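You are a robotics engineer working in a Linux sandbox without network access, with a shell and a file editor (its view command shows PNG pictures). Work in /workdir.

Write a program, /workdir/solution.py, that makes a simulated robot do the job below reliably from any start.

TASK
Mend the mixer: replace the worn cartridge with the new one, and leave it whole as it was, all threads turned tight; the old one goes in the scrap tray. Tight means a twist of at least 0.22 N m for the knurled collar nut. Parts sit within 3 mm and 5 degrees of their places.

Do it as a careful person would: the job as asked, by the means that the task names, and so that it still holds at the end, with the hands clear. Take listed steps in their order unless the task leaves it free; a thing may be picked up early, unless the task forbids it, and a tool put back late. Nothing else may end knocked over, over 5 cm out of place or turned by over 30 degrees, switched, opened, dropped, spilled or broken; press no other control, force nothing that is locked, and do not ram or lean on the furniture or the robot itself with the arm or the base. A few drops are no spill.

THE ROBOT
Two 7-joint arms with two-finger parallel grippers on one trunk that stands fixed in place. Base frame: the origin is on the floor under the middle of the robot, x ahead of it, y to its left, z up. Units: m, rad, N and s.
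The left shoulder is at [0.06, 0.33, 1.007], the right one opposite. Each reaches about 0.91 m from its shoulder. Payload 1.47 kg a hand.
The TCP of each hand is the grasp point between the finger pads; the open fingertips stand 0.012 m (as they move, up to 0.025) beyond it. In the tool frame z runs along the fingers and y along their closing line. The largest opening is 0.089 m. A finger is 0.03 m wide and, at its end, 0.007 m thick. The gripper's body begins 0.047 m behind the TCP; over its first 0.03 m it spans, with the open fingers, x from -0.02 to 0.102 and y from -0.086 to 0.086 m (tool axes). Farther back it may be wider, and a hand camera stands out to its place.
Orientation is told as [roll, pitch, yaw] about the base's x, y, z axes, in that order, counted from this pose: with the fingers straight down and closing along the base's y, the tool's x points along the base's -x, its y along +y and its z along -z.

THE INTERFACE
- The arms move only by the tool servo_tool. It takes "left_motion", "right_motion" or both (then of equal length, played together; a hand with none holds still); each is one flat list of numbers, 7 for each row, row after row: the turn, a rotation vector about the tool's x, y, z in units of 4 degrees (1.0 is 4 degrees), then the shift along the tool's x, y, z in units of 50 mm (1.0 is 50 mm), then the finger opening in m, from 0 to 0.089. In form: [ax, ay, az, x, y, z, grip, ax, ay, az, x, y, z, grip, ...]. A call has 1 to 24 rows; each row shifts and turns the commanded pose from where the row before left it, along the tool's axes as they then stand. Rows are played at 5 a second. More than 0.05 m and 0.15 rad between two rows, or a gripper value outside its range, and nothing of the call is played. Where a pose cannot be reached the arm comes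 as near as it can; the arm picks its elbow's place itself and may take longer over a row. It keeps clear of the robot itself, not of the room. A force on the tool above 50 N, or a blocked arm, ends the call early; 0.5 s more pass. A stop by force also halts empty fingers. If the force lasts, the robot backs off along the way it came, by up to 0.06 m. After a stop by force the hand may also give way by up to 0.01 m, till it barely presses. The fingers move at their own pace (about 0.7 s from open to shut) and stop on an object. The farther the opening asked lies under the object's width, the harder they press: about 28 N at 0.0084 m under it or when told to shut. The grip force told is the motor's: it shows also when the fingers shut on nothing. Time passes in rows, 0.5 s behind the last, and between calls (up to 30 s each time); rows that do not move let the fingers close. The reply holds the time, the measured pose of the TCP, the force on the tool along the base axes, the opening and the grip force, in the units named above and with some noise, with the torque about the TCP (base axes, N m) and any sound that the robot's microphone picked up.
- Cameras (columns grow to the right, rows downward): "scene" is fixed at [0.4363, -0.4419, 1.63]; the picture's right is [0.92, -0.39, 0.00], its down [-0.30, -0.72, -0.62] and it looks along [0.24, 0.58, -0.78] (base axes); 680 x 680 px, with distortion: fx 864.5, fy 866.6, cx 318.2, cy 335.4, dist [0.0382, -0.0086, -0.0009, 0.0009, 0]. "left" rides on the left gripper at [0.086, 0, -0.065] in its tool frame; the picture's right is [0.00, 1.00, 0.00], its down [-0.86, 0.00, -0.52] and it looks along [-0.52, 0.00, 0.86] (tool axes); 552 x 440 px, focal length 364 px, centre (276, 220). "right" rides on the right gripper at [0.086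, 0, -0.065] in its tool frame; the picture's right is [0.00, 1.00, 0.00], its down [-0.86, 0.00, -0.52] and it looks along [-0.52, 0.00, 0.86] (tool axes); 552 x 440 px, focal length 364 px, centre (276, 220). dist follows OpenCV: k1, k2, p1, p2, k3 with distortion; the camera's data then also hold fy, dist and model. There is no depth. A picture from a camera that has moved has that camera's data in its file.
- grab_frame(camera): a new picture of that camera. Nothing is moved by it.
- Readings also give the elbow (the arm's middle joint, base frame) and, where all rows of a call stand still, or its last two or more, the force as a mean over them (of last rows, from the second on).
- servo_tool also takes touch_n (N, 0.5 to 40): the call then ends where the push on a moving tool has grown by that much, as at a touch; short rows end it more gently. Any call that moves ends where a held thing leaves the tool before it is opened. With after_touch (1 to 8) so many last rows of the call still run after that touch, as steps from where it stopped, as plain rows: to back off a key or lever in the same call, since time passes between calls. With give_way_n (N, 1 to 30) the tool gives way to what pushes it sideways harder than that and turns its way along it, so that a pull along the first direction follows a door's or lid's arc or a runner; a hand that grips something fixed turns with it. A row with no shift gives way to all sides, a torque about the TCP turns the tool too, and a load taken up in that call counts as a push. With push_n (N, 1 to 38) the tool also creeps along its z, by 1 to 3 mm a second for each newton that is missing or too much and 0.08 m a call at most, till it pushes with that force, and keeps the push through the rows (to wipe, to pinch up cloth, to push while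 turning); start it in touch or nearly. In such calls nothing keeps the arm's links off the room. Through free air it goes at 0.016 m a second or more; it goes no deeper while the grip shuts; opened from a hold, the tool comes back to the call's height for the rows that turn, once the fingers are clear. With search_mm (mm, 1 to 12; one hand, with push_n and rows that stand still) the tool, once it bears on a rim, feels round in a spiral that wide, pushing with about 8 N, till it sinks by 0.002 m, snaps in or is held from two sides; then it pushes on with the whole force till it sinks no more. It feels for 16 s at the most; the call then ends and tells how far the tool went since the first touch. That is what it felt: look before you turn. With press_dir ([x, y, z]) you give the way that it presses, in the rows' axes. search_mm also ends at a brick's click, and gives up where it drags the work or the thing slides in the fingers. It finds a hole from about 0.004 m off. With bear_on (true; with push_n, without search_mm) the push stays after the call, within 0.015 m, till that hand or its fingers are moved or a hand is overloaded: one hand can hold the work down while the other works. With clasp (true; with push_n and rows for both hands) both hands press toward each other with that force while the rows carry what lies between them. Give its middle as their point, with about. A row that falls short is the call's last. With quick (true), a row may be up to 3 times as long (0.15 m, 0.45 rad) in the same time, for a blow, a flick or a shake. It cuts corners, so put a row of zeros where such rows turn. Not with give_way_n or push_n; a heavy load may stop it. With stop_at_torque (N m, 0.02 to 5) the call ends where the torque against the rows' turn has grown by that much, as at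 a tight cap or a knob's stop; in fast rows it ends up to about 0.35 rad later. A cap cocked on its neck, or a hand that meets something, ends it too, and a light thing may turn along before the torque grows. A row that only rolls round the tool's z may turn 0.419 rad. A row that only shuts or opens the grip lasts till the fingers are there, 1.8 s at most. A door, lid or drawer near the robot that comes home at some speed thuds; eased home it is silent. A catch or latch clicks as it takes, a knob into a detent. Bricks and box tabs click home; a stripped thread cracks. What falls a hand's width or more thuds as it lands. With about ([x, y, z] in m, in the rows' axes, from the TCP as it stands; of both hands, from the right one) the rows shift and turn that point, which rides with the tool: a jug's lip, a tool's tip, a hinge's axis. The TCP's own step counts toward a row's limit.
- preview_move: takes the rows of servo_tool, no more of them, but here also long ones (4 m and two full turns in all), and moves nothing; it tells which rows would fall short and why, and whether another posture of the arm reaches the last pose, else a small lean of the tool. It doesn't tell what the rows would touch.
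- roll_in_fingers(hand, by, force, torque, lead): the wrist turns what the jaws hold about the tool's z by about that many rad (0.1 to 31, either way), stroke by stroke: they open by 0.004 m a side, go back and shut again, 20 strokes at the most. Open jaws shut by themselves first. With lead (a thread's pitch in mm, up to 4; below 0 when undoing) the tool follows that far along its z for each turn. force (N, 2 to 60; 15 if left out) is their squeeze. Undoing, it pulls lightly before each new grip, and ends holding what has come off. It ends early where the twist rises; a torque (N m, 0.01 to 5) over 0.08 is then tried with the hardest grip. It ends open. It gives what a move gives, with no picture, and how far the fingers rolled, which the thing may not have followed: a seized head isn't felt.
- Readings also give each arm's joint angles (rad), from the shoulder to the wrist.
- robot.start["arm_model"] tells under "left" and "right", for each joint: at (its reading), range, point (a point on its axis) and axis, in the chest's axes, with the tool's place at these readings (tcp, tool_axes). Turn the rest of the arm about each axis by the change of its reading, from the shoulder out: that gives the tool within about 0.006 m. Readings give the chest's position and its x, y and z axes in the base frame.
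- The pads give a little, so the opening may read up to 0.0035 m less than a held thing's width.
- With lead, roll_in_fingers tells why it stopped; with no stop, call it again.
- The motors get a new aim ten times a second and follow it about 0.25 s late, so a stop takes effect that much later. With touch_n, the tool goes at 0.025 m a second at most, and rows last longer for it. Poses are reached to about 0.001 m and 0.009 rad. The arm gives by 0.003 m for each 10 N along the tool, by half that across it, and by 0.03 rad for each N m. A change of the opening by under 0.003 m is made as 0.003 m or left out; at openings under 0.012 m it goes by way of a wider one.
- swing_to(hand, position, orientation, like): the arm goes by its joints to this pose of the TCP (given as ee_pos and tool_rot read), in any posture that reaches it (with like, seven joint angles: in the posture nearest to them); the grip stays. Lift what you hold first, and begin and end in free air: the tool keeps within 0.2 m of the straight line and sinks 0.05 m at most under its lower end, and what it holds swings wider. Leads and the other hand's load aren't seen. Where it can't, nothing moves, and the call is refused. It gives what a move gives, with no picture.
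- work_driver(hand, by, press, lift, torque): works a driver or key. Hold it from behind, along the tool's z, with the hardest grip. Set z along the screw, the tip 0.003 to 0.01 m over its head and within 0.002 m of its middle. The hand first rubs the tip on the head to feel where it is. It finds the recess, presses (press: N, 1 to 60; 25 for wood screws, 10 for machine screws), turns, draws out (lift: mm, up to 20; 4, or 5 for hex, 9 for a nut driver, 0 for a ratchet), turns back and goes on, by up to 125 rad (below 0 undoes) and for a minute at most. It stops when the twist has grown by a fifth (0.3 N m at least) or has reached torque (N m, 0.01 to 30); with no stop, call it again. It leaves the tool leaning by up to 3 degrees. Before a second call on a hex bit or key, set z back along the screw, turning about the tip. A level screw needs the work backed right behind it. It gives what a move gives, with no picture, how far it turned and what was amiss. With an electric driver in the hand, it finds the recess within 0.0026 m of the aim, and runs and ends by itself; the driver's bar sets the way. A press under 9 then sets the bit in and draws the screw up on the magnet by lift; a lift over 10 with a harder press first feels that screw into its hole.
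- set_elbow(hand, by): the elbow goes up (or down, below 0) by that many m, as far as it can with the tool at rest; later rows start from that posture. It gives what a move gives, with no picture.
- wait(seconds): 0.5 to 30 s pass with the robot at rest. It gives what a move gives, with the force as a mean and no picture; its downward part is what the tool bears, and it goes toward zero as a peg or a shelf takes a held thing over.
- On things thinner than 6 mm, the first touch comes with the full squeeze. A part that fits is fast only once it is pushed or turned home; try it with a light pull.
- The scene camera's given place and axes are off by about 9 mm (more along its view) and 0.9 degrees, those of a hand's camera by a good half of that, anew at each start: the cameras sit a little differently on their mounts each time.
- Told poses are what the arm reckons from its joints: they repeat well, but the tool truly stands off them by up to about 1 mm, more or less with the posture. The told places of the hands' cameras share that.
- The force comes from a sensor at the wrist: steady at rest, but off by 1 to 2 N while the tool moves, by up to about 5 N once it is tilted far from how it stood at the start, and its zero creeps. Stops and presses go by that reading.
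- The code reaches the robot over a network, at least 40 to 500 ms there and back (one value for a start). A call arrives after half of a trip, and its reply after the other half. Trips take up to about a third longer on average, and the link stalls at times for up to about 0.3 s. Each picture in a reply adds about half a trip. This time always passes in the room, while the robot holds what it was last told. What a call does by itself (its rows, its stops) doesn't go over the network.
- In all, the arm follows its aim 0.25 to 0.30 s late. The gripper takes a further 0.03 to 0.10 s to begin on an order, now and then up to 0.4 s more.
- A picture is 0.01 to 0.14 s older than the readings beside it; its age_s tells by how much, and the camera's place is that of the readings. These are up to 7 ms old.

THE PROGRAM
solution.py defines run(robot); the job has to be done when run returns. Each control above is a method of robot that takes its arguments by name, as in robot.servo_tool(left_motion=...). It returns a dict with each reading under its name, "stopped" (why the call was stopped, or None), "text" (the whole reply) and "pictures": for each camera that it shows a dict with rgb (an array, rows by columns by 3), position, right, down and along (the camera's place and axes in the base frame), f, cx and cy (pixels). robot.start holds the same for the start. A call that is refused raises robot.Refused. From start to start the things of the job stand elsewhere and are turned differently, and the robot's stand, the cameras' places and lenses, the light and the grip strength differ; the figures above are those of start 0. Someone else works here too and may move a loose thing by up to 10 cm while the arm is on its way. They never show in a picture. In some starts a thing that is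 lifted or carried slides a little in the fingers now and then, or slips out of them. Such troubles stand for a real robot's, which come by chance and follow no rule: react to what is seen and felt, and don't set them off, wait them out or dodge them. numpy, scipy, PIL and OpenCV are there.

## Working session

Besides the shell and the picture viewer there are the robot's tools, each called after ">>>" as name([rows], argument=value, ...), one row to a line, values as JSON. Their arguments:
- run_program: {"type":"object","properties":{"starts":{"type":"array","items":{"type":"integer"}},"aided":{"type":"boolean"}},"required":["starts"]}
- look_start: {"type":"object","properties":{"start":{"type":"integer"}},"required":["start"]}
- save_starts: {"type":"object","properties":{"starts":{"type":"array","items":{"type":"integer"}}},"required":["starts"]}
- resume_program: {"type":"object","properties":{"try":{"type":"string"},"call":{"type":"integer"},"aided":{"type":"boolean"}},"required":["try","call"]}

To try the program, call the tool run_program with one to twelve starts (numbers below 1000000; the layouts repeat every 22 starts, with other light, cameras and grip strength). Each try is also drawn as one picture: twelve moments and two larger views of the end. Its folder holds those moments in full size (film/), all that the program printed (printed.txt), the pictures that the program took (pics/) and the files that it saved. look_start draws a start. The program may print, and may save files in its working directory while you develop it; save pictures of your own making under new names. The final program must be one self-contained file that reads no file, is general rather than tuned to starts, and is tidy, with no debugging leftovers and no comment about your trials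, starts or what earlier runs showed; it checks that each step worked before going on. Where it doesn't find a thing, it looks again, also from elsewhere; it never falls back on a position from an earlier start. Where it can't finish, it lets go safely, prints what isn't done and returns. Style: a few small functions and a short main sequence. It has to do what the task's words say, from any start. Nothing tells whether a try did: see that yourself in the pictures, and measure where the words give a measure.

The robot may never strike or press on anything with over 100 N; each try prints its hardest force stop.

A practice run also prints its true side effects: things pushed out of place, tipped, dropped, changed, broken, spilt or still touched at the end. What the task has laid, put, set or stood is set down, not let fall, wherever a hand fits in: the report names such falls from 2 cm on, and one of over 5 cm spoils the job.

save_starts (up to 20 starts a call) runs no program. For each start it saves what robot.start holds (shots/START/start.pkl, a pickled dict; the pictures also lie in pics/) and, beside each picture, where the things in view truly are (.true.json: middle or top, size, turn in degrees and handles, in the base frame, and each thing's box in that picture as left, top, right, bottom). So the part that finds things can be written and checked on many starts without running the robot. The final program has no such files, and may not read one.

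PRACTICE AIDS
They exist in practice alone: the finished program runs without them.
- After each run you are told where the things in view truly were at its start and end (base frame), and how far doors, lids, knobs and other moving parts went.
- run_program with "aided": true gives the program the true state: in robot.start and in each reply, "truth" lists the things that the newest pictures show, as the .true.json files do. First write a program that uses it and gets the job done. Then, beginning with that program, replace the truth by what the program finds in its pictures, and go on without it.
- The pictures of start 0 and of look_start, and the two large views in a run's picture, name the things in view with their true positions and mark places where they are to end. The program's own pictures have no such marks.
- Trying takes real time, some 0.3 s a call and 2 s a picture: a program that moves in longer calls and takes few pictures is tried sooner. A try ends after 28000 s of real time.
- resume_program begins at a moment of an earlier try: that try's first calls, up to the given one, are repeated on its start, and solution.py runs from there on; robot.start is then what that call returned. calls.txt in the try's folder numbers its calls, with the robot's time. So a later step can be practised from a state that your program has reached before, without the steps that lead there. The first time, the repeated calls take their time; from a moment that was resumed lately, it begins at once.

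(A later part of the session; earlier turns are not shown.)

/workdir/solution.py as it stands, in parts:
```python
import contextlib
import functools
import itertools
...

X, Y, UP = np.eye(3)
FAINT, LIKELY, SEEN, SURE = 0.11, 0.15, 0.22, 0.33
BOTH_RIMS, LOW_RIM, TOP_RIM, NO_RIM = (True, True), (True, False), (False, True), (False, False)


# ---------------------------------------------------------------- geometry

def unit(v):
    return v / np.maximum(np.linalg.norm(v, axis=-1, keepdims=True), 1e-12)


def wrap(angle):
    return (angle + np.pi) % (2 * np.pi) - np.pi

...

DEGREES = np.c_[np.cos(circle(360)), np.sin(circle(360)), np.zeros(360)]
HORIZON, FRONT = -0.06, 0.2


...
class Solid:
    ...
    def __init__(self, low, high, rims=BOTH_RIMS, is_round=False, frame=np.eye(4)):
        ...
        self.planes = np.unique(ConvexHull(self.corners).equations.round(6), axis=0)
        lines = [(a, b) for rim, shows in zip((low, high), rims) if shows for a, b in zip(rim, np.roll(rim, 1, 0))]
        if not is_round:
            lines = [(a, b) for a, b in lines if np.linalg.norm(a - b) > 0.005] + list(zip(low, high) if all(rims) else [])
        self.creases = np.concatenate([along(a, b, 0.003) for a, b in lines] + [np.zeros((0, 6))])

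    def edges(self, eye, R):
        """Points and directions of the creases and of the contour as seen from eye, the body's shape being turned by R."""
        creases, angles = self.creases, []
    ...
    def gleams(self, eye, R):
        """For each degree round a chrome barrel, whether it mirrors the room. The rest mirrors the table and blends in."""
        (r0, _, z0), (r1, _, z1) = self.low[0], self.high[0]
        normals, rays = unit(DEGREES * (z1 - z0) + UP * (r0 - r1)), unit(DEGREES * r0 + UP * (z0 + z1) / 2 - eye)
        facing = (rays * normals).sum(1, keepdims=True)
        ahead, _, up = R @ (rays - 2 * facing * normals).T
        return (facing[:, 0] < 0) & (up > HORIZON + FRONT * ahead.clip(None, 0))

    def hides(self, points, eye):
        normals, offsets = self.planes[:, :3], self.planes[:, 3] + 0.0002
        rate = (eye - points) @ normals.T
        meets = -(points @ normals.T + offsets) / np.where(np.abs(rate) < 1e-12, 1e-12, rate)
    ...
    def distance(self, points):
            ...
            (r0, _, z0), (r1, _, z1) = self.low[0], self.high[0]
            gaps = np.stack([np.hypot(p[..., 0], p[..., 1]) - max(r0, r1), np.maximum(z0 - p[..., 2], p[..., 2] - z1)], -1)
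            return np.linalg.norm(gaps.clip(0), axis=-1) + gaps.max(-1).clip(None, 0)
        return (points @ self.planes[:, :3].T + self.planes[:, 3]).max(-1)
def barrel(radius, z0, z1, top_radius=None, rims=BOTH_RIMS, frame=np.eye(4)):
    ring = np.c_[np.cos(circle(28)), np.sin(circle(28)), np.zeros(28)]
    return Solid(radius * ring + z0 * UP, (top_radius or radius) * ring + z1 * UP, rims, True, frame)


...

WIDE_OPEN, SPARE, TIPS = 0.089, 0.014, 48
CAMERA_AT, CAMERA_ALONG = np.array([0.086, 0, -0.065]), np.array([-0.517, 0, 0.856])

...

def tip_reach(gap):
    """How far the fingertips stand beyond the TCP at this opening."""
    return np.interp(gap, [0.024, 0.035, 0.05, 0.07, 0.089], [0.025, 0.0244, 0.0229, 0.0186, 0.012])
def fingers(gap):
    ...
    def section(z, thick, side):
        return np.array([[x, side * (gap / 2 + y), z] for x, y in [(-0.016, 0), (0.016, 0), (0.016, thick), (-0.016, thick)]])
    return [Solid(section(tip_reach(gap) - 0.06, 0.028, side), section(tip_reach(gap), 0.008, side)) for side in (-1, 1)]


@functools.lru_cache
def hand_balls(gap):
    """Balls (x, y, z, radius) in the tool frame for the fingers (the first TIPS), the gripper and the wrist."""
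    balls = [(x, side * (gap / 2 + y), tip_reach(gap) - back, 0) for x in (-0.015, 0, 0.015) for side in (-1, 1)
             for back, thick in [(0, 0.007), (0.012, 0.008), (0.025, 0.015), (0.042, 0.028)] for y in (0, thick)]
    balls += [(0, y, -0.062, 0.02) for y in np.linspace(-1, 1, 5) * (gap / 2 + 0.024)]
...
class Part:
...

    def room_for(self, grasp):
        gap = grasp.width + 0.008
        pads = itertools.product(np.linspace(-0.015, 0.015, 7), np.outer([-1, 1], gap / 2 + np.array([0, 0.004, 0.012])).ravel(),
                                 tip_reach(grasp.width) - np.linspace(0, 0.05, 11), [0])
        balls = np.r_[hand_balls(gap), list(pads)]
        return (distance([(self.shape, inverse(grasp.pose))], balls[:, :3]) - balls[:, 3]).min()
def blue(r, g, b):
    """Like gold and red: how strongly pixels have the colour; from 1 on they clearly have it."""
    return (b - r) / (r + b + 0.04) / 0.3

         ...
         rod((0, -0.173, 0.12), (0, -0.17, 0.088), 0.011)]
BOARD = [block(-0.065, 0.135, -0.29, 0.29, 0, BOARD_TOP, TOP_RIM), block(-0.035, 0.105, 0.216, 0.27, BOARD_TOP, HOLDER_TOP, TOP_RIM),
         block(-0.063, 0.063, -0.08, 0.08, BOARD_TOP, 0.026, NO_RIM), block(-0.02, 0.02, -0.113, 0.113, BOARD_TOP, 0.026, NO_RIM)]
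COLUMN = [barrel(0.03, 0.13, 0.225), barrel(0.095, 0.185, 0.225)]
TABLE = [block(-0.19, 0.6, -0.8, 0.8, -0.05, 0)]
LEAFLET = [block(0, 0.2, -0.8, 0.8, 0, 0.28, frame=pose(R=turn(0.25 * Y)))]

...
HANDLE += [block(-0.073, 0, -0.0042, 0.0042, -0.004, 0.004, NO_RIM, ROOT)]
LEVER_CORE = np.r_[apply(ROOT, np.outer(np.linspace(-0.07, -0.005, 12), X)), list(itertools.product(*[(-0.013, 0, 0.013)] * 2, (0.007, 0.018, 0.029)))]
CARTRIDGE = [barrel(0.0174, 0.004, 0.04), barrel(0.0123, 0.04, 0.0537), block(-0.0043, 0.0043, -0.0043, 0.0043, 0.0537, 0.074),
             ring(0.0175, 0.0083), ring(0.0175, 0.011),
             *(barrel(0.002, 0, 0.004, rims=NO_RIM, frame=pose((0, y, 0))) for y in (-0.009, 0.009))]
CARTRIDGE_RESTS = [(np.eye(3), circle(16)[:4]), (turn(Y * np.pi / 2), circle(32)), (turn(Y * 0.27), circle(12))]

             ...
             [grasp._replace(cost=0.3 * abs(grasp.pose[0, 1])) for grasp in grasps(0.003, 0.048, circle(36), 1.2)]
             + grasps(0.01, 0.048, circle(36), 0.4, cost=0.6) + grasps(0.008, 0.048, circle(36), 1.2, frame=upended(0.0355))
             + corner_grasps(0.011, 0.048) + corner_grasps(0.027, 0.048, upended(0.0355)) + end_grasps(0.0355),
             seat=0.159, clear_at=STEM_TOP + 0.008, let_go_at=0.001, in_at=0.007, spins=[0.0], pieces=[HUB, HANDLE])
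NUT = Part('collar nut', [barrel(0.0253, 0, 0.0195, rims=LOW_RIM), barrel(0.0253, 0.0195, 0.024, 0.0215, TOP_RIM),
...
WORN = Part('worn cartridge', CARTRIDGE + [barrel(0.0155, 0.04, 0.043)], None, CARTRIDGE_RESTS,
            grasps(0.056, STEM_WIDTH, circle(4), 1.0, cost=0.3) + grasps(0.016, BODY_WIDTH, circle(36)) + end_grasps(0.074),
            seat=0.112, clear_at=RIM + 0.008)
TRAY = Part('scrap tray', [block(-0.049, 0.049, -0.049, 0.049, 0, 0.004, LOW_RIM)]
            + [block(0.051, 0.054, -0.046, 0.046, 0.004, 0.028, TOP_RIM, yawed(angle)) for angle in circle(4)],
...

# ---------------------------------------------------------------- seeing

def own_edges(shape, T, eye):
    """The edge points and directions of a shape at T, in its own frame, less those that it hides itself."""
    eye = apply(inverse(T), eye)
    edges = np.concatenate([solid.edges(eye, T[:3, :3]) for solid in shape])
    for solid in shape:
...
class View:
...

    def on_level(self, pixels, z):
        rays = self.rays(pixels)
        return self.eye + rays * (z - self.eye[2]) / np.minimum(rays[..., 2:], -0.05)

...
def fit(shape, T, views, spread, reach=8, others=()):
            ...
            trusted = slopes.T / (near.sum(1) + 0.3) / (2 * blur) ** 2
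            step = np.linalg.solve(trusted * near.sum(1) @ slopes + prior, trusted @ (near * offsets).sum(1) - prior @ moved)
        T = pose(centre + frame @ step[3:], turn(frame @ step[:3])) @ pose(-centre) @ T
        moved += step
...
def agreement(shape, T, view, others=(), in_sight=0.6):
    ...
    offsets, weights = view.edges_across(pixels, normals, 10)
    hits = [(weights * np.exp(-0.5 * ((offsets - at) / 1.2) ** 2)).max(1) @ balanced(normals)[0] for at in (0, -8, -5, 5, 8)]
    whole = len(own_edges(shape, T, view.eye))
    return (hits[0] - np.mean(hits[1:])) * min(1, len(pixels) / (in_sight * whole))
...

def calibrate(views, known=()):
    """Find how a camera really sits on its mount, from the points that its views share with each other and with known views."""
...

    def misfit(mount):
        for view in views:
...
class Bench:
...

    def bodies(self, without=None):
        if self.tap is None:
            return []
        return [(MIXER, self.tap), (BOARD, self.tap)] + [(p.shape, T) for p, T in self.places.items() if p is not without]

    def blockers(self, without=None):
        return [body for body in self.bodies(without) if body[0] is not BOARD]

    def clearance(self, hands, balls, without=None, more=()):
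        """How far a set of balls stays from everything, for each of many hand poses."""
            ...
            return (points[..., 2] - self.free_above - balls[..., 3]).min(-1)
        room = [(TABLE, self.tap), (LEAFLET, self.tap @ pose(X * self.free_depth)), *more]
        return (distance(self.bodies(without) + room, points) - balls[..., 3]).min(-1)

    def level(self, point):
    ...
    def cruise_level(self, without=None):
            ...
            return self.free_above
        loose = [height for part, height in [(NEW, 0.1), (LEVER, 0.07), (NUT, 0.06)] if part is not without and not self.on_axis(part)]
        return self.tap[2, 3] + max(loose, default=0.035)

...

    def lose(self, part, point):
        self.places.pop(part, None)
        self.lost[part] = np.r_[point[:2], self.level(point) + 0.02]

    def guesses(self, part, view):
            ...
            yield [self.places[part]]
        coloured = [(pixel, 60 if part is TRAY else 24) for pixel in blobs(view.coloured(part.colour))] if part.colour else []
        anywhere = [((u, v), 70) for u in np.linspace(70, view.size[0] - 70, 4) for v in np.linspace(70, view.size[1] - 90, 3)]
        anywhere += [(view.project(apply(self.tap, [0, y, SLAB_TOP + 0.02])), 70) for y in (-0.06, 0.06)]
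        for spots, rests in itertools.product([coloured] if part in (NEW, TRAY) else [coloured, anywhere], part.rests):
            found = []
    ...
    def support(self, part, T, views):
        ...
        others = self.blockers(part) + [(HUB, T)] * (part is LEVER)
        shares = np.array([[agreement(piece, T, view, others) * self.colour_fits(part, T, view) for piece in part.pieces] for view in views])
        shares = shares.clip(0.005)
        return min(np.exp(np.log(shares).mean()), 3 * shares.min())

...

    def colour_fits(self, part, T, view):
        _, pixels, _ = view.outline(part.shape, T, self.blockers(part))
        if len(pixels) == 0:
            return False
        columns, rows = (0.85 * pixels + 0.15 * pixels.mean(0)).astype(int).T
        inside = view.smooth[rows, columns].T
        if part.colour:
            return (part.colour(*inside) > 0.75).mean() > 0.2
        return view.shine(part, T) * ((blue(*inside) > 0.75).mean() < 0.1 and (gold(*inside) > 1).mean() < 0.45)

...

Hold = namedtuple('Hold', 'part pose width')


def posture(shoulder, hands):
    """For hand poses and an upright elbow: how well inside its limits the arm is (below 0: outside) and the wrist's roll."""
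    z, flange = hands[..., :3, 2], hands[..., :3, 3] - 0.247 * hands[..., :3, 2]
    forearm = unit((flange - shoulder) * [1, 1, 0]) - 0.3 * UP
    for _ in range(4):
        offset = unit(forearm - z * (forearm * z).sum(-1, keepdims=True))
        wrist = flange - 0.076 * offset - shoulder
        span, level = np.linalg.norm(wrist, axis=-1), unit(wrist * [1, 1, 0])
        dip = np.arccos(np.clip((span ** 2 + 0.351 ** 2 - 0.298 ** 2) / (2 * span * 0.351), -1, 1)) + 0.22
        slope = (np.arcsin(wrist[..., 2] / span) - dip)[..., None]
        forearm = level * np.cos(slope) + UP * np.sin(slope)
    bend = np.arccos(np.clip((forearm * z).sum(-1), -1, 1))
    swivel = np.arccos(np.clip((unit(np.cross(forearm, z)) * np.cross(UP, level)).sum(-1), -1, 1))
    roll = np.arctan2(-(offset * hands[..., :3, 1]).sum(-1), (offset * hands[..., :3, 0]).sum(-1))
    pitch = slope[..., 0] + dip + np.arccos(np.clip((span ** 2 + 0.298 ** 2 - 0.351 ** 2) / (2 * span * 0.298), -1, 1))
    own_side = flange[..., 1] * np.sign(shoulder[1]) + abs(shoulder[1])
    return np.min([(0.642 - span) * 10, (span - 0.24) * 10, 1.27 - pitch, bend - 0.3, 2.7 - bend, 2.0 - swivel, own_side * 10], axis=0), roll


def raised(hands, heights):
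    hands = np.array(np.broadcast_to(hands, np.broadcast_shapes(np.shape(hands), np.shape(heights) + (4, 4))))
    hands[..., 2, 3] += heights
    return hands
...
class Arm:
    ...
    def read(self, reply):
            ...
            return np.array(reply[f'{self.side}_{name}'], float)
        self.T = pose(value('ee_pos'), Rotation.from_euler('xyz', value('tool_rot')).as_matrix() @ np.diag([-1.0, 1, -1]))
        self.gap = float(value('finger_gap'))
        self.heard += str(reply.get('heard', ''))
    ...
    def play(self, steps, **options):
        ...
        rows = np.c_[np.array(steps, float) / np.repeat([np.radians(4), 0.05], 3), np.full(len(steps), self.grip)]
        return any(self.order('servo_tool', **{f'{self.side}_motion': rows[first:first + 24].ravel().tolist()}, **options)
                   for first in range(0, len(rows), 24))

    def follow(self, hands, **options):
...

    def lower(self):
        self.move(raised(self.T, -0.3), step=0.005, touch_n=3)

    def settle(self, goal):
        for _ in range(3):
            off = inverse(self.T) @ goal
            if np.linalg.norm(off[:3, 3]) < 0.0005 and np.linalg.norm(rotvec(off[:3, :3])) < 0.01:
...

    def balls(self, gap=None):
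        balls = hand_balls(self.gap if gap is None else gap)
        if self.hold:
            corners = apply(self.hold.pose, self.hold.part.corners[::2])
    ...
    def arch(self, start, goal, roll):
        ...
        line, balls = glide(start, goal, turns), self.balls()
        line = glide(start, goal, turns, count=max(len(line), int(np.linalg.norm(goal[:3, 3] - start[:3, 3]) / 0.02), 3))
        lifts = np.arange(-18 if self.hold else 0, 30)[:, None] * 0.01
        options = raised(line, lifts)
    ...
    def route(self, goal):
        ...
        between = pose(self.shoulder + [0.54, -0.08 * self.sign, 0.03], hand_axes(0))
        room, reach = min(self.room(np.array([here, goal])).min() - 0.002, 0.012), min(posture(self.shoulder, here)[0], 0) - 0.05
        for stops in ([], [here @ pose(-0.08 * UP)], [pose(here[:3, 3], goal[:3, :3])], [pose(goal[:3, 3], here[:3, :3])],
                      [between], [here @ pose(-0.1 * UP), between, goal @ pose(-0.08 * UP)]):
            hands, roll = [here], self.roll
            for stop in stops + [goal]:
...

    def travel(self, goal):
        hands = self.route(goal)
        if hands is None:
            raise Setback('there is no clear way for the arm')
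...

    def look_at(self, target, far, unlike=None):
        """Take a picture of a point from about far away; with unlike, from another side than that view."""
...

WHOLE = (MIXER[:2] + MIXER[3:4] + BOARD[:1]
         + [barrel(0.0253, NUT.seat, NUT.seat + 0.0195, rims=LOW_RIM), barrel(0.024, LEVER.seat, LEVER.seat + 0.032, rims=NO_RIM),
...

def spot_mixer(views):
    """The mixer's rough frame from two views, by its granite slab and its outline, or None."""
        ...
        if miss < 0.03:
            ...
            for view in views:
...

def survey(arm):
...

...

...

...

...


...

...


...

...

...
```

```bash
cd /workdir; cat > /tmp/t1.py <<'E'
exec(open('/workdir/dev/ed.py').read())
# ---- geometry
sub('a', 'import contextlib\n', '''"""Mend the mixer: lever and collar nut off, worn cartridge into the scrap tray, new one in, nut tight, lever on.

Things are found by fitting their outlines to the hand cameras' pictures; heights and fits are felt by touch.
The left arm works on the mixer and the right arm takes the worn cartridge to the tray. A step that does not work
out raises Setback and is tried again from a fresh look. Poses are 4 x 4 matrices in the base frame; units are SI.
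"""
import contextlib
''')
sub('a', '''X, Y, UP = np.eye(3)
FAINT, LIKELY, SEEN, SURE = 0.11, 0.15, 0.22, 0.33
BOTH_RIMS, LOW_RIM, TOP_RIM, NO_RIM = (True, True), (True, False), (False, True), (False, False)


# ---------------------------------------------------------------- geometry

''', '''
# ---------------------------------------------------------------- geometry

X, Y, UP = np.eye(3)
BOTH_RIMS, LOW_RIM, TOP_RIM, NO_RIM = (True, True), (True, False), (False, True), (False, False)


''')
sub('a', '''DEGREES = np.c_[np.cos(circle(360)), np.sin(circle(360)), np.zeros(360)]
HORIZON, FRONT = -0.06, 0.2
''', '''@functools.lru_cache
def spokes(count):
    """Level unit vectors, evenly spread round the z axis."""
    return np.c_[np.cos(circle(count)), np.sin(circle(count)), np.zeros(count)]
''')
sub('a', '''        lines = [(a, b) for rim, shows in zip((low, high), rims) if shows for a, b in zip(rim, np.roll(rim, 1, 0))]
        if not is_round:
            lines = [(a, b) for a, b in lines if np.linalg.norm(a - b) > 0.005] + list(zip(low, high) if all(rims) else [])
''', '''        lines = [(a, b) for rim, shows in zip((low, high), rims) if shows for a, b in zip(rim, np.roll(rim, 1, 0))]
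        if not is_round:
            lines = [(a, b) for a, b in lines if np.linalg.norm(a - b) > 0.005]
            lines += zip(low, high) if all(rims) else []
''')
sub('a', '"""Points and directions of the creases and of the contour as seen from eye, the body\'s shape being turned by R."""',
    '"""Points and directions of the creases and of the contour as seen from eye, the body being turned by R."""')
sub('a', '''        """For each degree round a chrome barrel, whether it mirrors the room. The rest mirrors the table and blends in."""
        (r0, _, z0), (r1, _, z1) = self.low[0], self.high[0]
        normals, rays = unit(DEGREES * (z1 - z0) + UP * (r0 - r1)), unit(DEGREES * r0 + UP * (z0 + z1) / 2 - eye)
''', '''        """For each degree round a chrome barrel, whether it mirrors the room; the rest mirrors the table."""
        (r0, _, z0), (r1, _, z1), outs = self.low[0], self.high[0], spokes(360)
        normals, rays = unit(outs * (z1 - z0) + UP * (r0 - r1)), unit(outs * r0 + UP * (z0 + z1) / 2 - eye)
''')
sub('a', '''        return (facing[:, 0] < 0) & (up > HORIZON + FRONT * ahead.clip(None, 0))
''', '''        table_edge = -0.06 + 0.2 * ahead.clip(None, 0)
        return (facing[:, 0] < 0) & (up > table_edge)
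''')
sub('a', '''            gaps = np.stack([np.hypot(p[..., 0], p[..., 1]) - max(r0, r1), np.maximum(z0 - p[..., 2], p[..., 2] - z1)], -1)
''', '''            beside, beyond = np.hypot(p[..., 0], p[..., 1]) - max(r0, r1), np.maximum(z0 - p[..., 2], p[..., 2] - z1)
            gaps = np.stack([beside, beyond], -1)
''')
sub('a', '''    ring = np.c_[np.cos(circle(28)), np.sin(circle(28)), np.zeros(28)]
    return Solid(radius * ring + z0 * UP, (top_radius or radius) * ring + z1 * UP, rims, True, frame)
''', '''    return Solid(radius * spokes(28) + z0 * UP, (top_radius or radius) * spokes(28) + z1 * UP, rims, True, frame)
''')
sub('a', '''    def hides(self, points, eye):
''', '''    def hides(self, points, eye):
        """Whether the body stands between each point and the eye."""
''')
# ---- shapes
sub('b', 'WIDE_OPEN, SPARE, TIPS = 0.089, 0.014, 48\n', '''WIDE_OPEN = 0.089
SPARE = 0.014  # how much wider than a thing the fingers open to get round it
TIPS = 48  # how many of the hand's balls stand for the fingers
''')
sub('b', '''        return np.array([[x, side * (gap / 2 + y), z] for x, y in [(-0.016, 0), (0.016, 0), (0.016, thick), (-0.016, thick)]])
    return [Solid(section(tip_reach(gap) - 0.06, 0.028, side), section(tip_reach(gap), 0.008, side)) for side in (-1, 1)]
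''', '''        corners = [(-0.016, 0), (0.016, 0), (0.016, thick), (-0.016, thick)]
        return np.array([[x, side * (gap / 2 + y), z] for x, y in corners])
    tip = tip_reach(gap)
    return [Solid(section(tip - 0.06, 0.028, side), section(tip, 0.008, side)) for side in (-1, 1)]
''')
sub('b', '''        pads = itertools.product(np.linspace(-0.015, 0.015, 7), np.outer([-1, 1], gap / 2 + np.array([0, 0.004, 0.012])).ravel(),
                                 tip_reach(grasp.width) - np.linspace(0, 0.05, 11), [0])
''', '''        across = np.outer([-1, 1], gap / 2 + np.array([0, 0.004, 0.012])).ravel()
        depths = tip_reach(grasp.width) - np.linspace(0, 0.05, 11)
        pads = itertools.product(np.linspace(-0.015, 0.015, 7), across, depths, [0])
''')
sub('b', '''    def room_for(self, grasp):
''', '''    def room_for(self, grasp):
        """How far the slightly opened hand stays from the part in this grasp."""
''')
sub('b', '''BOARD = [block(-0.065, 0.135, -0.29, 0.29, 0, BOARD_TOP, TOP_RIM), block(-0.035, 0.105, 0.216, 0.27, BOARD_TOP, HOLDER_TOP, TOP_RIM),
         block(-0.063, 0.063, -0.08, 0.08, BOARD_TOP, 0.026, NO_RIM), block(-0.02, 0.02, -0.113, 0.113, BOARD_TOP, 0.026, NO_RIM)]
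''', '''BOARD = [block(-0.065, 0.135, -0.29, 0.29, 0, BOARD_TOP, TOP_RIM),
         block(-0.035, 0.105, 0.216, 0.27, BOARD_TOP, HOLDER_TOP, TOP_RIM),
         block(-0.063, 0.063, -0.08, 0.08, BOARD_TOP, 0.026, NO_RIM),
         block(-0.02, 0.02, -0.113, 0.113, BOARD_TOP, 0.026, NO_RIM)]
''')
sub('b', '''LEVER_CORE = np.r_[apply(ROOT, np.outer(np.linspace(-0.07, -0.005, 12), X)), list(itertools.product(*[(-0.013, 0, 0.013)] * 2, (0.007, 0.018, 0.029)))]
CARTRIDGE = [barrel(0.0174, 0.004, 0.04), barrel(0.0123, 0.04, 0.0537), block(-0.0043, 0.0043, -0.0043, 0.0043, 0.0537, 0.074),
             ring(0.0175, 0.0083), ring(0.0175, 0.011),
''', '''LEVER_CORE = np.r_[apply(ROOT, np.outer(np.linspace(-0.07, -0.005, 12), X)),
                   list(itertools.product((-0.013, 0, 0.013), (-0.013, 0, 0.013), (0.007, 0.018, 0.029)))]
CARTRIDGE = [barrel(0.0174, 0.004, 0.04), barrel(0.0123, 0.04, 0.0537),
             block(-0.0043, 0.0043, -0.0043, 0.0043, 0.0537, 0.074), ring(0.0175, 0.0083), ring(0.0175, 0.011),
''')
sub('b', '''             + grasps(0.01, 0.048, circle(36), 0.4, cost=0.6) + grasps(0.008, 0.048, circle(36), 1.2, frame=upended(0.0355))
''', '''             + grasps(0.01, 0.048, circle(36), 0.4, cost=0.6)
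             + grasps(0.008, 0.048, circle(36), 1.2, frame=upended(0.0355))
''')
sub('b', '''            grasps(0.056, STEM_WIDTH, circle(4), 1.0, cost=0.3) + grasps(0.016, BODY_WIDTH, circle(36)) + end_grasps(0.074),
''', '''            grasps(0.056, STEM_WIDTH, circle(4), 1.0, cost=0.3) + grasps(0.016, BODY_WIDTH, circle(36))
            + end_grasps(0.074),
''')
sub('b', '''    """Like gold and red: how strongly pixels have the colour; from 1 on they clearly have it."""
''', '''    """How strongly pixels have this colour; from 1 on they clearly have it. Likewise gold and red."""
''')
# ---- vision
sub('c', '''# ---------------------------------------------------------------- seeing

''', '''# ---------------------------------------------------------------- seeing

FAINT, LIKELY, SEEN, SURE = 0.11, 0.15, 0.22, 0.33  # grades of how well pictures bear out a pose


''')
sub('c', '''            step = np.linalg.solve(trusted * near.sum(1) @ slopes + prior, trusted @ (near * offsets).sum(1) - prior @ moved)
''', '''            pull = trusted @ (near * offsets).sum(1) - prior @ moved
            step = np.linalg.solve(trusted * near.sum(1) @ slopes + prior, pull)
''')
sub('c', '''    hits = [(weights * np.exp(-0.5 * ((offsets - at) / 1.2) ** 2)).max(1) @ balanced(normals)[0] for at in (0, -8, -5, 5, 8)]
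''', '''    votes = balanced(normals)[0]
    hits = [(weights * np.exp(-0.5 * ((offsets - at) / 1.2) ** 2)).max(1) @ votes for at in (0, -8, -5, 5, 8)]
''')
between('c', 'def calibrate(views, known=()):', '    def misfit(mount):', '''def shared_points(views, known):
    """For pairs of views, the pixels at which both show the same points. Pairs of known views are left out."""
    sift = cv2.SIFT_create(1200, contrastThreshold=0.02)
    everything = [*known, *views]
    features = [sift.detectAndCompute(cv2.cvtColor(view.rgb, cv2.COLOR_RGB2GRAY), None) for view in everything]
    for i, j in itertools.combinations(range(len(everything)), 2):
        (keys_a, marks_a), (keys_b, marks_b) = features[i], features[j]
        if j < len(known) or min(len(keys_a), len(keys_b)) < 8:
            continue
        good = [m for m, n in cv2.BFMatcher().knnMatch(marks_a, marks_b, k=2) if m.distance < 0.75 * n.distance]
        if len(good) >= 8:
            a = np.array([keys_a[m.queryIdx].pt for m in good]) - 0.25
            b = np.array([keys_b[m.trainIdx].pt for m in good]) - 0.25
            keep = (np.abs(ray_gaps(everything[i], everything[j], a, b)) < 30) & (np.linalg.norm(a - b, axis=1) > 2)
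            yield everything[i], everything[j], a[keep], b[keep]


def calibrate(views, known=()):
    """Find how a camera really sits on its mount, from what its views share with each other and with known views."""
    pairs = list(shared_points(views, known))

''')
sub('c', '''    def on_level(self, pixels, z):
''', '''    def on_level(self, pixels, z):
        """Where the rays through these pixels meet the height z."""
''')
# ---- scene
sub('d', '''        return [(MIXER, self.tap), (BOARD, self.tap)] + [(p.shape, T) for p, T in self.places.items() if p is not without]
''', '''        loose = [(part.shape, T) for part, T in self.places.items() if part is not without]
        return [(MIXER, self.tap), (BOARD, self.tap), *loose]
''')
sub('d', '''        loose = [height for part, height in [(NEW, 0.1), (LEVER, 0.07), (NUT, 0.06)] if part is not without and not self.on_axis(part)]
''', '''        heights = [(NEW, 0.1), (LEVER, 0.07), (NUT, 0.06)]
        loose = [height for part, height in heights if part is not without and not self.on_axis(part)]
''')
sub('d', '''        coloured = [(pixel, 60 if part is TRAY else 24) for pixel in blobs(view.coloured(part.colour))] if part.colour else []
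        anywhere = [((u, v), 70) for u in np.linspace(70, view.size[0] - 70, 4) for v in np.linspace(70, view.size[1] - 90, 3)]
        anywhere += [(view.project(apply(self.tap, [0, y, SLAB_TOP + 0.02])), 70) for y in (-0.06, 0.06)]
''', '''        patches = blobs(view.coloured(part.colour)) if part.colour else []
        coloured = [(pixel, 60 if part is TRAY else 24) for pixel in patches]
        grid = itertools.product(np.linspace(70, view.size[0] - 70, 4), np.linspace(70, view.size[1] - 90, 3))
        on_slab = [view.project(apply(self.tap, [0, y, SLAB_TOP + 0.02])) for y in (-0.06, 0.06)]
        anywhere = [(pixel, 70) for pixel in (*grid, *on_slab)]
''')
sub('d', '''        shares = np.array([[agreement(piece, T, view, others) * self.colour_fits(part, T, view) for piece in part.pieces] for view in views])
        shares = shares.clip(0.005)
''', '''        shares = np.array([[agreement(piece, T, view, others) for piece in part.pieces] for view in views])
        shares = (shares * [[self.likeness(part, T, view)] for view in views]).clip(0.005)
''')
sub('d', '''    def colour_fits(self, part, T, view):
        _, pixels, _ = view.outline(part.shape, T, self.blockers(part))
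        if len(pixels) == 0:
            return False
''', '''    def likeness(self, part, T, view):
        """From 0 to 1, how well the colour and the shine inside the outline suit the part."""
        _, pixels, _ = view.outline(part.shape, T, self.blockers(part))
        if len(pixels) == 0:
            return 0.0
''')
sub('d', "            return (part.colour(*inside) > 0.75).mean() > 0.2\n", "            return float((part.colour(*inside) > 0.75).mean() > 0.2)\n")
sub('d', '''    def lose(self, part, point):
''', '''    def lose(self, part, point):
        """Forget a part's pose, and note where to begin looking for it."""
''')
# ---- arm
between('e', 'def posture(shoulder, hands):', 'def raised(', '''def posture(shoulder, hands):
    """How well inside its limits the arm is at these hand poses (below 0: outside), and the wrist's roll there."""
    z, flange = hands[..., :3, 2], hands[..., :3, 3] - HAND_LENGTH * hands[..., :3, 2]
    forearm = unit((flange - shoulder) * [1, 1, 0]) - 0.3 * UP
    for _ in range(4):
        offset = unit(forearm - z * (forearm * z).sum(-1, keepdims=True))
        wrist = flange - WRIST_OFFSET * offset - shoulder
        span, level = np.linalg.norm(wrist, axis=-1), unit(wrist * [1, 1, 0])
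        rise = np.arcsin(wrist[..., 2] / span)
        slope = (rise - corner_angle(span, FOREARM, UPPER_ARM) - 0.22)[..., None]
        forearm = level * np.cos(slope) + UP * np.sin(slope)
    bend = np.arccos(np.clip((forearm * z).sum(-1), -1, 1))
    swivel = np.arccos(np.clip((unit(np.cross(forearm, z)) * np.cross(UP, level)).sum(-1), -1, 1))
    roll = np.arctan2(-(offset * hands[..., :3, 1]).sum(-1), (offset * hands[..., :3, 0]).sum(-1))
    pitch = rise + corner_angle(span, UPPER_ARM, FOREARM)
    own_side = flange[..., 1] * np.sign(shoulder[1]) + abs(shoulder[1])
    margins = [(0.642 - span) * 10, (span - 0.24) * 10, 1.27 - pitch, bend - 0.3, 2.7 - bend, 2 - swivel, own_side * 10]
    return np.min(margins, axis=0), roll


''')
sub('e', '''Hold = namedtuple('Hold', 'part pose width')

''', '''UPPER_ARM, FOREARM, WRIST_OFFSET, HAND_LENGTH = 0.298, 0.351, 0.076, 0.247
Hold = namedtuple('Hold', 'part pose width')


def corner_angle(a, b, opposite):
    """The angle between the sides a and b of a triangle."""
    return np.arccos(np.clip((a ** 2 + b ** 2 - opposite ** 2) / (2 * a * b), -1, 1))

''')
sub('e', '''        self.T = pose(value('ee_pos'), Rotation.from_euler('xyz', value('tool_rot')).as_matrix() @ np.diag([-1.0, 1, -1]))
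''', '''        self.T = pose(value('ee_pos'), Rotation.from_euler('xyz', value('tool_rot')).as_matrix() * [-1, 1, -1])
''')
sub('e', '''        return any(self.order('servo_tool', **{f'{self.side}_motion': rows[first:first + 24].ravel().tolist()}, **options)
                   for first in range(0, len(rows), 24))
''', '''        calls = [{f'{self.side}_motion': rows[first:first + 24].ravel().tolist()} for first in range(0, len(rows), 24)]
        return any(self.order('servo_tool', **motion, **options) for motion in calls)
''')
sub('e', '''        line = glide(start, goal, turns, count=max(len(line), int(np.linalg.norm(goal[:3, 3] - start[:3, 3]) / 0.02), 3))
''', '''        length = np.linalg.norm(goal[:3, 3] - start[:3, 3])
        line = glide(start, goal, turns, count=max(len(line), int(length / 0.02), 3))
''')
sub('e', '''        room, reach = min(self.room(np.array([here, goal])).min() - 0.002, 0.012), min(posture(self.shoulder, here)[0], 0) - 0.05
        for stops in ([], [here @ pose(-0.08 * UP)], [pose(here[:3, 3], goal[:3, :3])], [pose(goal[:3, 3], here[:3, :3])],
                      [between], [here @ pose(-0.1 * UP), between, goal @ pose(-0.08 * UP)]):
''', '''        room = min(self.room(np.array([here, goal])).min() - 0.002, 0.012)
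        reach = min(posture(self.shoulder, here)[0], 0) - 0.05
        for stops in ([], [here @ pose(-0.08 * UP)],
                      [pose(here[:3, 3], goal[:3, :3])], [pose(goal[:3, 3], here[:3, :3])],
                      [between], [here @ pose(-0.1 * UP), between, goal @ pose(-0.08 * UP)]):
''')
between('e', '    def look_at(self, target, far, unlike=None):', None, '''    def viewpoints(self, target, far, unlike):
        """Free hand poses, best first, from which the camera looks at a point."""
        options = list(itertools.product(circle(18), (-0.5, -0.2, 0.1, 0.35, 0.6, 0.85), (1, 1.3, 1.7)))
        hands = np.array([facing(target, heading, lean, far * more) for heading, lean, more in options])
        eyes = hands[:, :3, 3] + hands[:, :3, :3] @ CAMERA_AT
        _, leans, mores = np.array(options).T
        cost = 0.15 * np.abs(posture(self.shoulder, hands)[1] - self.roll) + np.abs(leans - 0.15) + 2 * np.log(mores)
        if unlike is not None:
            cost += 6 * (0.6 - np.linalg.norm(unit(eyes - target) - unit(unlike.eye - target), axis=1)).clip(0)
        sight = target + np.linspace(0.15, 1, 30)[:, None, None] * (eyes - target)
        if self.bench.tap is not None and np.linalg.norm(target[:2] - self.bench.tap[:2, 3]) > 0.03:
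            cost += 1.5 * (distance([(MIXER, self.bench.tap)], sight).min(0) < 0.02)
        usable = (self.ease(hands) > 0.02) & (self.room(hands, WIDE_OPEN) > 0.035)
        return [hands[i] for i in np.argsort(cost) if usable[i]]

    def look_at(self, target, far, unlike=None):
        """Take a picture of a point from about far away; with unlike, from another side than that view."""
        for hand in self.viewpoints(target, far, unlike)[:8]:
            if self.route(hand) is not None:
                self.travel(hand)
                if self.hold is None and self.grip < WIDE_OPEN:
                    self.jaws(WIDE_OPEN)
                return self.look()
        raise Setback('there is no place to look from')
''')
sub('b', '''def tip_reach(gap):
''', '''def facing(target, heading, lean, far):
    """The hand pose with such axes whose camera looks at a point from this far."""
    return pose(target, hand_axes(heading, lean)) @ pose(-CAMERA_AT - CAMERA_ALONG * far)


def tip_reach(gap):
''')
sub('e', '''def raised(hands, heights):
''', '''def raised(hands, heights):
    """Poses shifted straight up."""
''')
sub('e', '''    def lower(self):
''', '''    def lower(self):
        """Go down till something bears the hand or its load."""
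''')
sub('e', '''    def settle(self, goal):
''', '''    def settle(self, goal):
        """Take up what the hand still lacks of a nearby pose."""
''')
sub('e', '''    def travel(self, goal):
''', '''    def travel(self, goal):
        """Go to a pose by a clear way, and make sure that the hand has arrived."""
''')
sub('e', '''    def balls(self, gap=None):
''', '''    def balls(self, gap=None):
        """Balls that stand for the hand and what it holds."""
''')
# ---- skills
between('f', 'WHOLE = (', 'def spot_mixer', '''WHOLE = [*MIXER[:2], MIXER[3], BOARD[0], barrel(0.0253, NUT.seat, NUT.seat + 0.0195, rims=LOW_RIM),
         barrel(0.024, LEVER.seat, LEVER.seat + 0.032, rims=NO_RIM),
         barrel(0.024, LEVER.seat + 0.032, LEVER.seat + 0.0355, 0.0212, TOP_RIM)]


''')
sub('f', '''            guesses = [pose(slab - UP * depth) @ yawed(angle) for angle in circle(90) for depth in (-0.02, 0, 0.02, 0.045)]
''', '''            depths = (-0.02, 0, 0.02, 0.045)
            guesses = [pose(slab - UP * depth) @ yawed(angle) for angle in circle(90) for depth in depths]
''')
between('f', 'def survey(arm):', 'def sweep(', '''def seek_mixer(arm):
    """Look over the table till the mixer shows. Gives its rough frame and the views taken."""
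    views = []
    for ahead, aside in [(0.6, -0.2), (0.6, 0.05), (0.55, -0.45), (0.4, -0.2), (0.7, -0.2)]:
        views.append(arm.look_at(arm.shoulder + [ahead, aside, -0.2], 0.42))
        views.append(arm.look_at(arm.shoulder + [ahead, aside, -0.2], 0.42, unlike=views[-1]))
        tap = spot_mixer(views[-2:])
        if tap is not None:
            return tap, views
    raise Setback('the mixer is nowhere to be seen')


def look_round(arm):
    """Pictures of the mixer: three from its sides and four from right above it."""
    tap = arm.bench.tap
    nut, out = apply(tap, UP * (NUT.seat + 0.012)), bearing(tap[:3, 3] - arm.shoulder)
    hands = [facing(nut, out + heading, lean, 0.25) for heading, lean in [(-2.3, -0.55), (-0.9, 0.35), (0.9, 0.35)]]
    over = nut + turn(UP * out) @ [-0.015, 0, 0.1]
    hands += [pose(over, hand_axes(out + heading)) for heading in (2.36, 0.79, -0.79, -2.36)]
    views = []
    for hand in hands:
        arm.travel(hand)
        views.append(arm.look())
    return views[:3], views[3:]


def survey(arm):
    """Find the mixer, learn how the arm's camera is mounted, and measure where the mixer stands."""
    bench = arm.bench
    bench.tap, far = seek_mixer(arm)
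    bench.places = {part: bench.seat(part) for part in (LEVER, NUT)}
    sides, tops = look_round(arm)
    bench.views, wide, T = far + sides + tops, far[-2:] + sides, bench.tap
    arm.mount = calibrate(bench.views)
    for reach in (30, 16, 8):
        T = fit(WHOLE, T, wide + tops, ([1e-4, 1e-4, 0.05], 0.02), reach)
    T = fit(WHOLE[4:] + [SLAB], T, tops, ([1e-4, 1e-4, 0.01], [0.002, 0.002, 1e-4]), 4)
    if np.median([agreement(WHOLE, T, view) for view in wide + tops]) < SEEN:
        bench.tap = None
        raise Setback('the mixer could not be measured')
    bench.tap = T
    lever, _ = bench.refit(LEVER, bench.seat(LEVER), sides + tops, 4)
    bench.places = {LEVER: lever, NUT: bench.seat(NUT), WORN: bench.seat(WORN)}
    for part in (NEW, TRAY):
        sightings = [bench.refit(part, T, [view]) for view in wide for T in bench.candidates(part, view)[:1]]
        if sightings:
            bench.places[part] = max(sightings, key=lambda entry: entry[1])[0]


''')
sub('f', '''    last = apply(bench.places[part], part.middle) if part in bench.places else bench.lost.get(part, apply(bench.tap, [-0.05, 0.2, 0.03]))
''', '''    if part in bench.places:
        last = apply(bench.places[part], part.middle)
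    else:
        last = bench.lost.get(part, apply(bench.tap, [-0.05, 0.2, 0.03]))
''')
sub('f', '''        tips, room = (arm.bench.clearance(hands[fine], balls, part) for balls in np.split(hand_balls(width + SPARE), [TIPS]))
        lean = np.arccos(np.clip(-hands[fine, 2, 2], -1, 1))
        cost[fine] = np.where((room > 0.006) & (tips > 0.0005), 0.5 * lean + 30 * (0.025 - room).clip(0) + 2 * (0.25 - ease[fine]).clip(0), np.inf)
''', '''        balls = np.split(hand_balls(width + SPARE), [TIPS])
        tips, room = (arm.bench.clearance(hands[fine], some, part) for some in balls)
        lean = np.arccos(np.clip(-hands[fine, 2, 2], -1, 1))
        strain = 0.5 * lean + 30 * (0.025 - room).clip(0) + 2 * (0.25 - ease[fine]).clip(0)
        cost[fine] = np.where((room > 0.006) & (tips > 0.0005), strain, np.inf)
''')
sub('f', '''        room = bench.clearance(glide(befores[i], hands[i], count=5), balls[i], without=part).min() if np.isfinite(cost) else 0
''', '''        approach = glide(befores[i], hands[i], count=5)
        room = bench.clearance(approach, balls[i], without=part).min() if np.isfinite(cost) else 0
''')
sub('f', '''    if arm.force[2] > min(unloaded, 0) - 6 and any(not arm.move(raised(start, rise), step=0.004, touch_n=pull) for pull in (7, 11)):
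        return
''', '''    is_loose = arm.force[2] > min(unloaded, 0) - 6
    if is_loose and any(not arm.move(raised(start, rise), step=0.004, touch_n=pull) for pull in (7, 11)):
        return
''')
sub('f', '''    others = [(p.shape, T) for p, T in bench.places.items() if p is not part] + [(NUT.shape, pose(spot)) for spot in bench.taken]
    room = distance(others, spots + UP * 0.01).clip(0, 0.09)
    reach = posture(arm.shoulder, np.array([pose(spot + UP * 0.06, hand_axes(0)) for spot in spots]))[0].clip(None, 0.15)
''', '''    others = bench.loose(part) + [(NUT.shape, pose(spot)) for spot in bench.taken]
    room = distance(others, spots + UP * 0.01).clip(0, 0.09)
    hands = np.array([pose(spot + UP * 0.06, hand_axes(0)) for spot in spots])
    reach = posture(arm.shoulder, hands)[0].clip(None, 0.15)
''')
sub('d', '''    def bodies(self, without=None):
        if self.tap is None:
            return []
        loose = [(part.shape, T) for part, T in self.places.items() if part is not without]
        return [(MIXER, self.tap), (BOARD, self.tap), *loose]

    def blockers(self, without=None):
        return [body for body in self.bodies(without) if body[0] is not BOARD]
''', '''    def loose(self, without=None):
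        return [(part.shape, T) for part, T in self.places.items() if part is not without]

    def blockers(self, without=None):
        """The bodies that may hide something from a camera."""
        return [] if self.tap is None else [(MIXER, self.tap), *self.loose(without)]
''')
sub('d', '''        room = [(TABLE, self.tap), (LEAFLET, self.tap @ pose(X * self.free_depth)), *more]
        return (distance(self.bodies(without) + room, points) - balls[..., 3]).min(-1)
''', '''        room = [(BOARD, self.tap), (TABLE, self.tap), (LEAFLET, self.tap @ pose(X * self.free_depth)), *more]
        return (distance(self.blockers(without) + room, points) - balls[..., 3]).min(-1)
''')
sub('d', '''        loose = [height for part, height in heights if part is not without and not self.on_axis(part)]
        return self.tap[2, 3] + max(loose, default=0.035)
''', '''        about = [height for part, height in heights if part is not without and not self.on_axis(part)]
        return self.tap[2, 3] + max(about, default=0.035)
''')
sub('f', "distance(arm.bench.bodies(part)[2:], T[None, :3, 3])", "distance(arm.bench.loose(part), T[None, :3, 3])")
sub('f', '''        goals = spun(part, [T for T in parking(arm, part, part.rests)[::2] if choose_grasps(arm, part, T, goals, most=1)])
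''', '''        stops = parking(arm, part, part.rests)[::2]
        goals = spun(part, [T for T in stops if choose_grasps(arm, part, T, goals, most=1)])
''')
sub('f', '''    """Right the lever after it has tipped over: set down leaning, it settles on its foot. Gives new views of it."""
''', '''    """Right a lever that has tipped over: set down leaning, it settles on its foot. Gives new views of it."""
''')
# ---- job
sub('g', '''STROKE, PULL, RESTART_TURN = 5.0, 0.005, 0.36
STROKE_RISE = PITCH * STROKE / (2 * np.pi)
SNUG_TORQUE, FINAL_TORQUE = 0.17, 0.38
''', '''STROKE = 5.0  # how far the wrist turns the nut with one grip
STROKE_RISE = PITCH * STROKE / (2 * np.pi)
PULL = 0.005  # how far the nut is drawn up to try whether it is off its thread
RESTART_TURN = 0.36  # how much further round a nut that has caught is started anew
SNUG_TORQUE, FINAL_TORQUE = 0.17, 0.38
''')
sub('g', '''    square = [roll for roll in bearing(bench.tap[:3, 3] - arm.shoulder) - bearing(bench.tap[:3, 0]) + np.arange(-4, 5) * np.pi / 2]
''', '''    square = bearing(bench.tap[:3, 3] - arm.shoulder) - bearing(bench.tap[:3, 0]) + np.arange(-4, 5) * np.pi / 2
''')
sub('g', '''    """Ease the nut back a little and home again. One that bears on its seat drags; one that has only caught runs free."""
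''', '''    """Ease the nut back a little and home again. On its seat it drags; if it has only caught, it runs free."""
''')
sub('g', '''    """Set the fingertips, this far apart, down on the mixer's column. Gives how much higher than expected they meet it."""
''', '''    """Set the fingertips, this far apart, down on the column. Gives how much higher than expected they meet it."""
''')
sub('g', '''def leave_column(arm):
''', '''def leave_column(arm):
    """Rise straight up till the fingers are clear of the mixer."""
''')
sub('g', '''def sits_too_high(arm, expected, gap, margin):
''', '''def sits_too_high(arm, expected, gap, margin):
    """Feel whether the top of the column stands more than margin over the expected height."""
''')
sub('g', '''def lever_is_fast(arm):
''', '''def lever_is_fast(arm):
    """Whether the lever's catch was last heard to snap in, rather than to pop out."""
''')
sub('g', '''def tray_places(bench):
''', '''def tray_places(bench):
    """The poses in which the worn cartridge may stand or lie in the middle of the tray."""
''')
between('g', 'def run(robot):', None, '''def work_through(steps, bench):
    """Do the steps in order, as far as they can be done. Gives the names of those that are left."""
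    undone, can_go_on = [], True
    for name, step, *arguments in steps:
        if not (can_go_on and attempt(step, *arguments)):
            undone.append(name)
            can_go_on = can_go_on and step is scrap_worn and not bench.on_axis(WORN)
    return undone


def run(robot):
    bench = Bench(free_above=robot.start['chest position'][2])
    left, right = Arm(robot, 'left', bench), Arm(robot, 'right', bench)
    left.partner, right.partner = right, left
    undone = work_through([('bringing the right arm up', right.unfold),
                           ('bringing the left arm up', left.unfold),
                           ('finding the mixer', survey, left),
                           ('gauging its height', gauge_height, left),
                           ('taking the lever off', take_off, left, LEVER),
                           ('unscrewing the collar nut', take_off, left, NUT),
                           ('drawing the left arm back', clear_away, left),
                           ('looking with the right hand', calibrate_right, right),
                           ('scrapping the worn cartridge', scrap_worn, right),
                           ('drawing the right arm back', clear_away, right),
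                           ('making sure that the mixer is empty', check_bore, left),
                           ('fitting the new cartridge', fit_new, left),
                           ('tightening the collar nut', fit_nut, left),
                           ('refitting the lever', fit_lever, left)], bench)
    undone += [f'drawing the {arm.side} arm clear' for arm in (left, right) if not attempt(clear_away, arm)]
    print('not done: ' + ', '.join(undone) if undone else 'the mixer is mended')
''')
E
python3 /tmp/t1.py && dev/build final && awk 'length>120{print FILENAME":"FNR": "$0}' solution.py; grep -n "bodies\b" solution.py | cut -c1-110; python3 -c "
import time;t=time.time();exec(open('solution.py').read());print(time.time()-t)"
```

```text
1783 solution.py
169:def distance(bodies, points):
170:    """Distance from each point to the nearest of the bodies, which are (shape, pose) pairs."""
172:    for shape, T in bodies:
621:        """The bodies that may hide something from a camera."""
3.7365190982818604
```

```bash
cd /workdir; export OMP_NUM_THREADS=1 OPENBLAS_NUM_THREADS=1; cat src_v5/[a-g]_*.py > /tmp/old.py; cat > /tmp/eq.py <<'E'
import pickle, numpy as np, glob
O={};N={}
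exec(open('/tmp/old.py').read(),O);exec(open('/workdir/solution.py').read(),N)
rng=np.random.default_rng(0)
H=np.array([O['pose']([.6,.2,.9]+rng.normal(size=3)*.1,O['hand_axes'](rng.uniform(-3,3),rng.uniform(-1,1))) for _ in range(300)])
sh=np.array([.06,.33,1.007])
print('posture',[float(np.abs(a-b).max()) for a,b in zip(O['posture'](sh,H),N['posture'](sh,H))])
print('grasps',[(len(O[k].grasps),len(N[k].grasps)) for k in ('LEVER','NUT','NEW','WORN')])
S=pickle.load(open('runs/048_start109/shots.pkl','rb'))[1]
names={'lever':'LEVER','collar nut':'NUT','new cartridge':'NEW','worn cartridge':'WORN','scrap tray':'TRAY'}
def mk(M,s):
    b=M['Bench'](1.0);b.tap=s['tap'];b.places={M[names[k]]:v for k,v in s['places'].items()}
    return b,M['View'](s,s['mount'],[(M['fingers'](s['gap']),M['pose'](s['tcp'],s['R']))])
idx=[i for i,s in enumerate(S) if 'locate' in s['tag']][:6]
for i in idx:
    for k in ('LEVER','NUT'):
        r=[]
        for M in (O,N):
            b,v=mk(M,S[i]);c=b.candidates(M[k],v);r.append((np.array(c),b.clearance(H,M['hand_balls'](.05))))
        print(i,k,r[0][0].shape==r[1][0].shape and (r[0][0].size==0 or float(np.abs(r[0][0]-r[1][0]).max())),float(np.nanmax(np.abs(np.nan_to_num(r[0][1],posinf=1)-np.nan_to_num(r[1][1],posinf=1)))),end=' | ')
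m=[M['calibrate']([M['View'](s,np.zeros(6),[]) for s in S[:9]]) for M in (O,N)]
print('\nmount',np.abs(m[0]-m[1]).max())
E
python3 /tmp/eq.py; grep -n -i "start\b\|trial\|run 0\|debug\|TODO\|pickle\|open(" solution.py | grep -v "start\b.*goal\|(start\|start\[" | cut -c1-140
```

```text
posture [6.661338147750939e-16, 1.4432899320127035e-15]
grasps [(1000, 1000), (1104, 1104), (636, 636), (680, 680)]
9 LEVER 0.0 0.0 | 9 NUT 0.0 0.0 | 17 LEVER 0.0 0.0 | 17 NUT True 0.0 | 20 LEVER 0.0 0.0 | 20 NUT True 0.0 | 22 LEVER 0.0 0.0 | 22 NUT 0.0 0.0 | 28 LEVER 0.0 0.0 | 28 NUT 0.0 0.0 | 34 LEVER 0.0 0.0 | 34 NUT True 0.0 | 
mount 0.0
820:        self.read(robot.start)
1264:    start, part, unloaded = arm.T, arm.hold.part, arm.force[2]
1457:    start, before = arm.T, arm.force[2]
1524:    """Screw the nut on till it is tight; if it catches, start it anew a little further round. True if it ends tight."""
```

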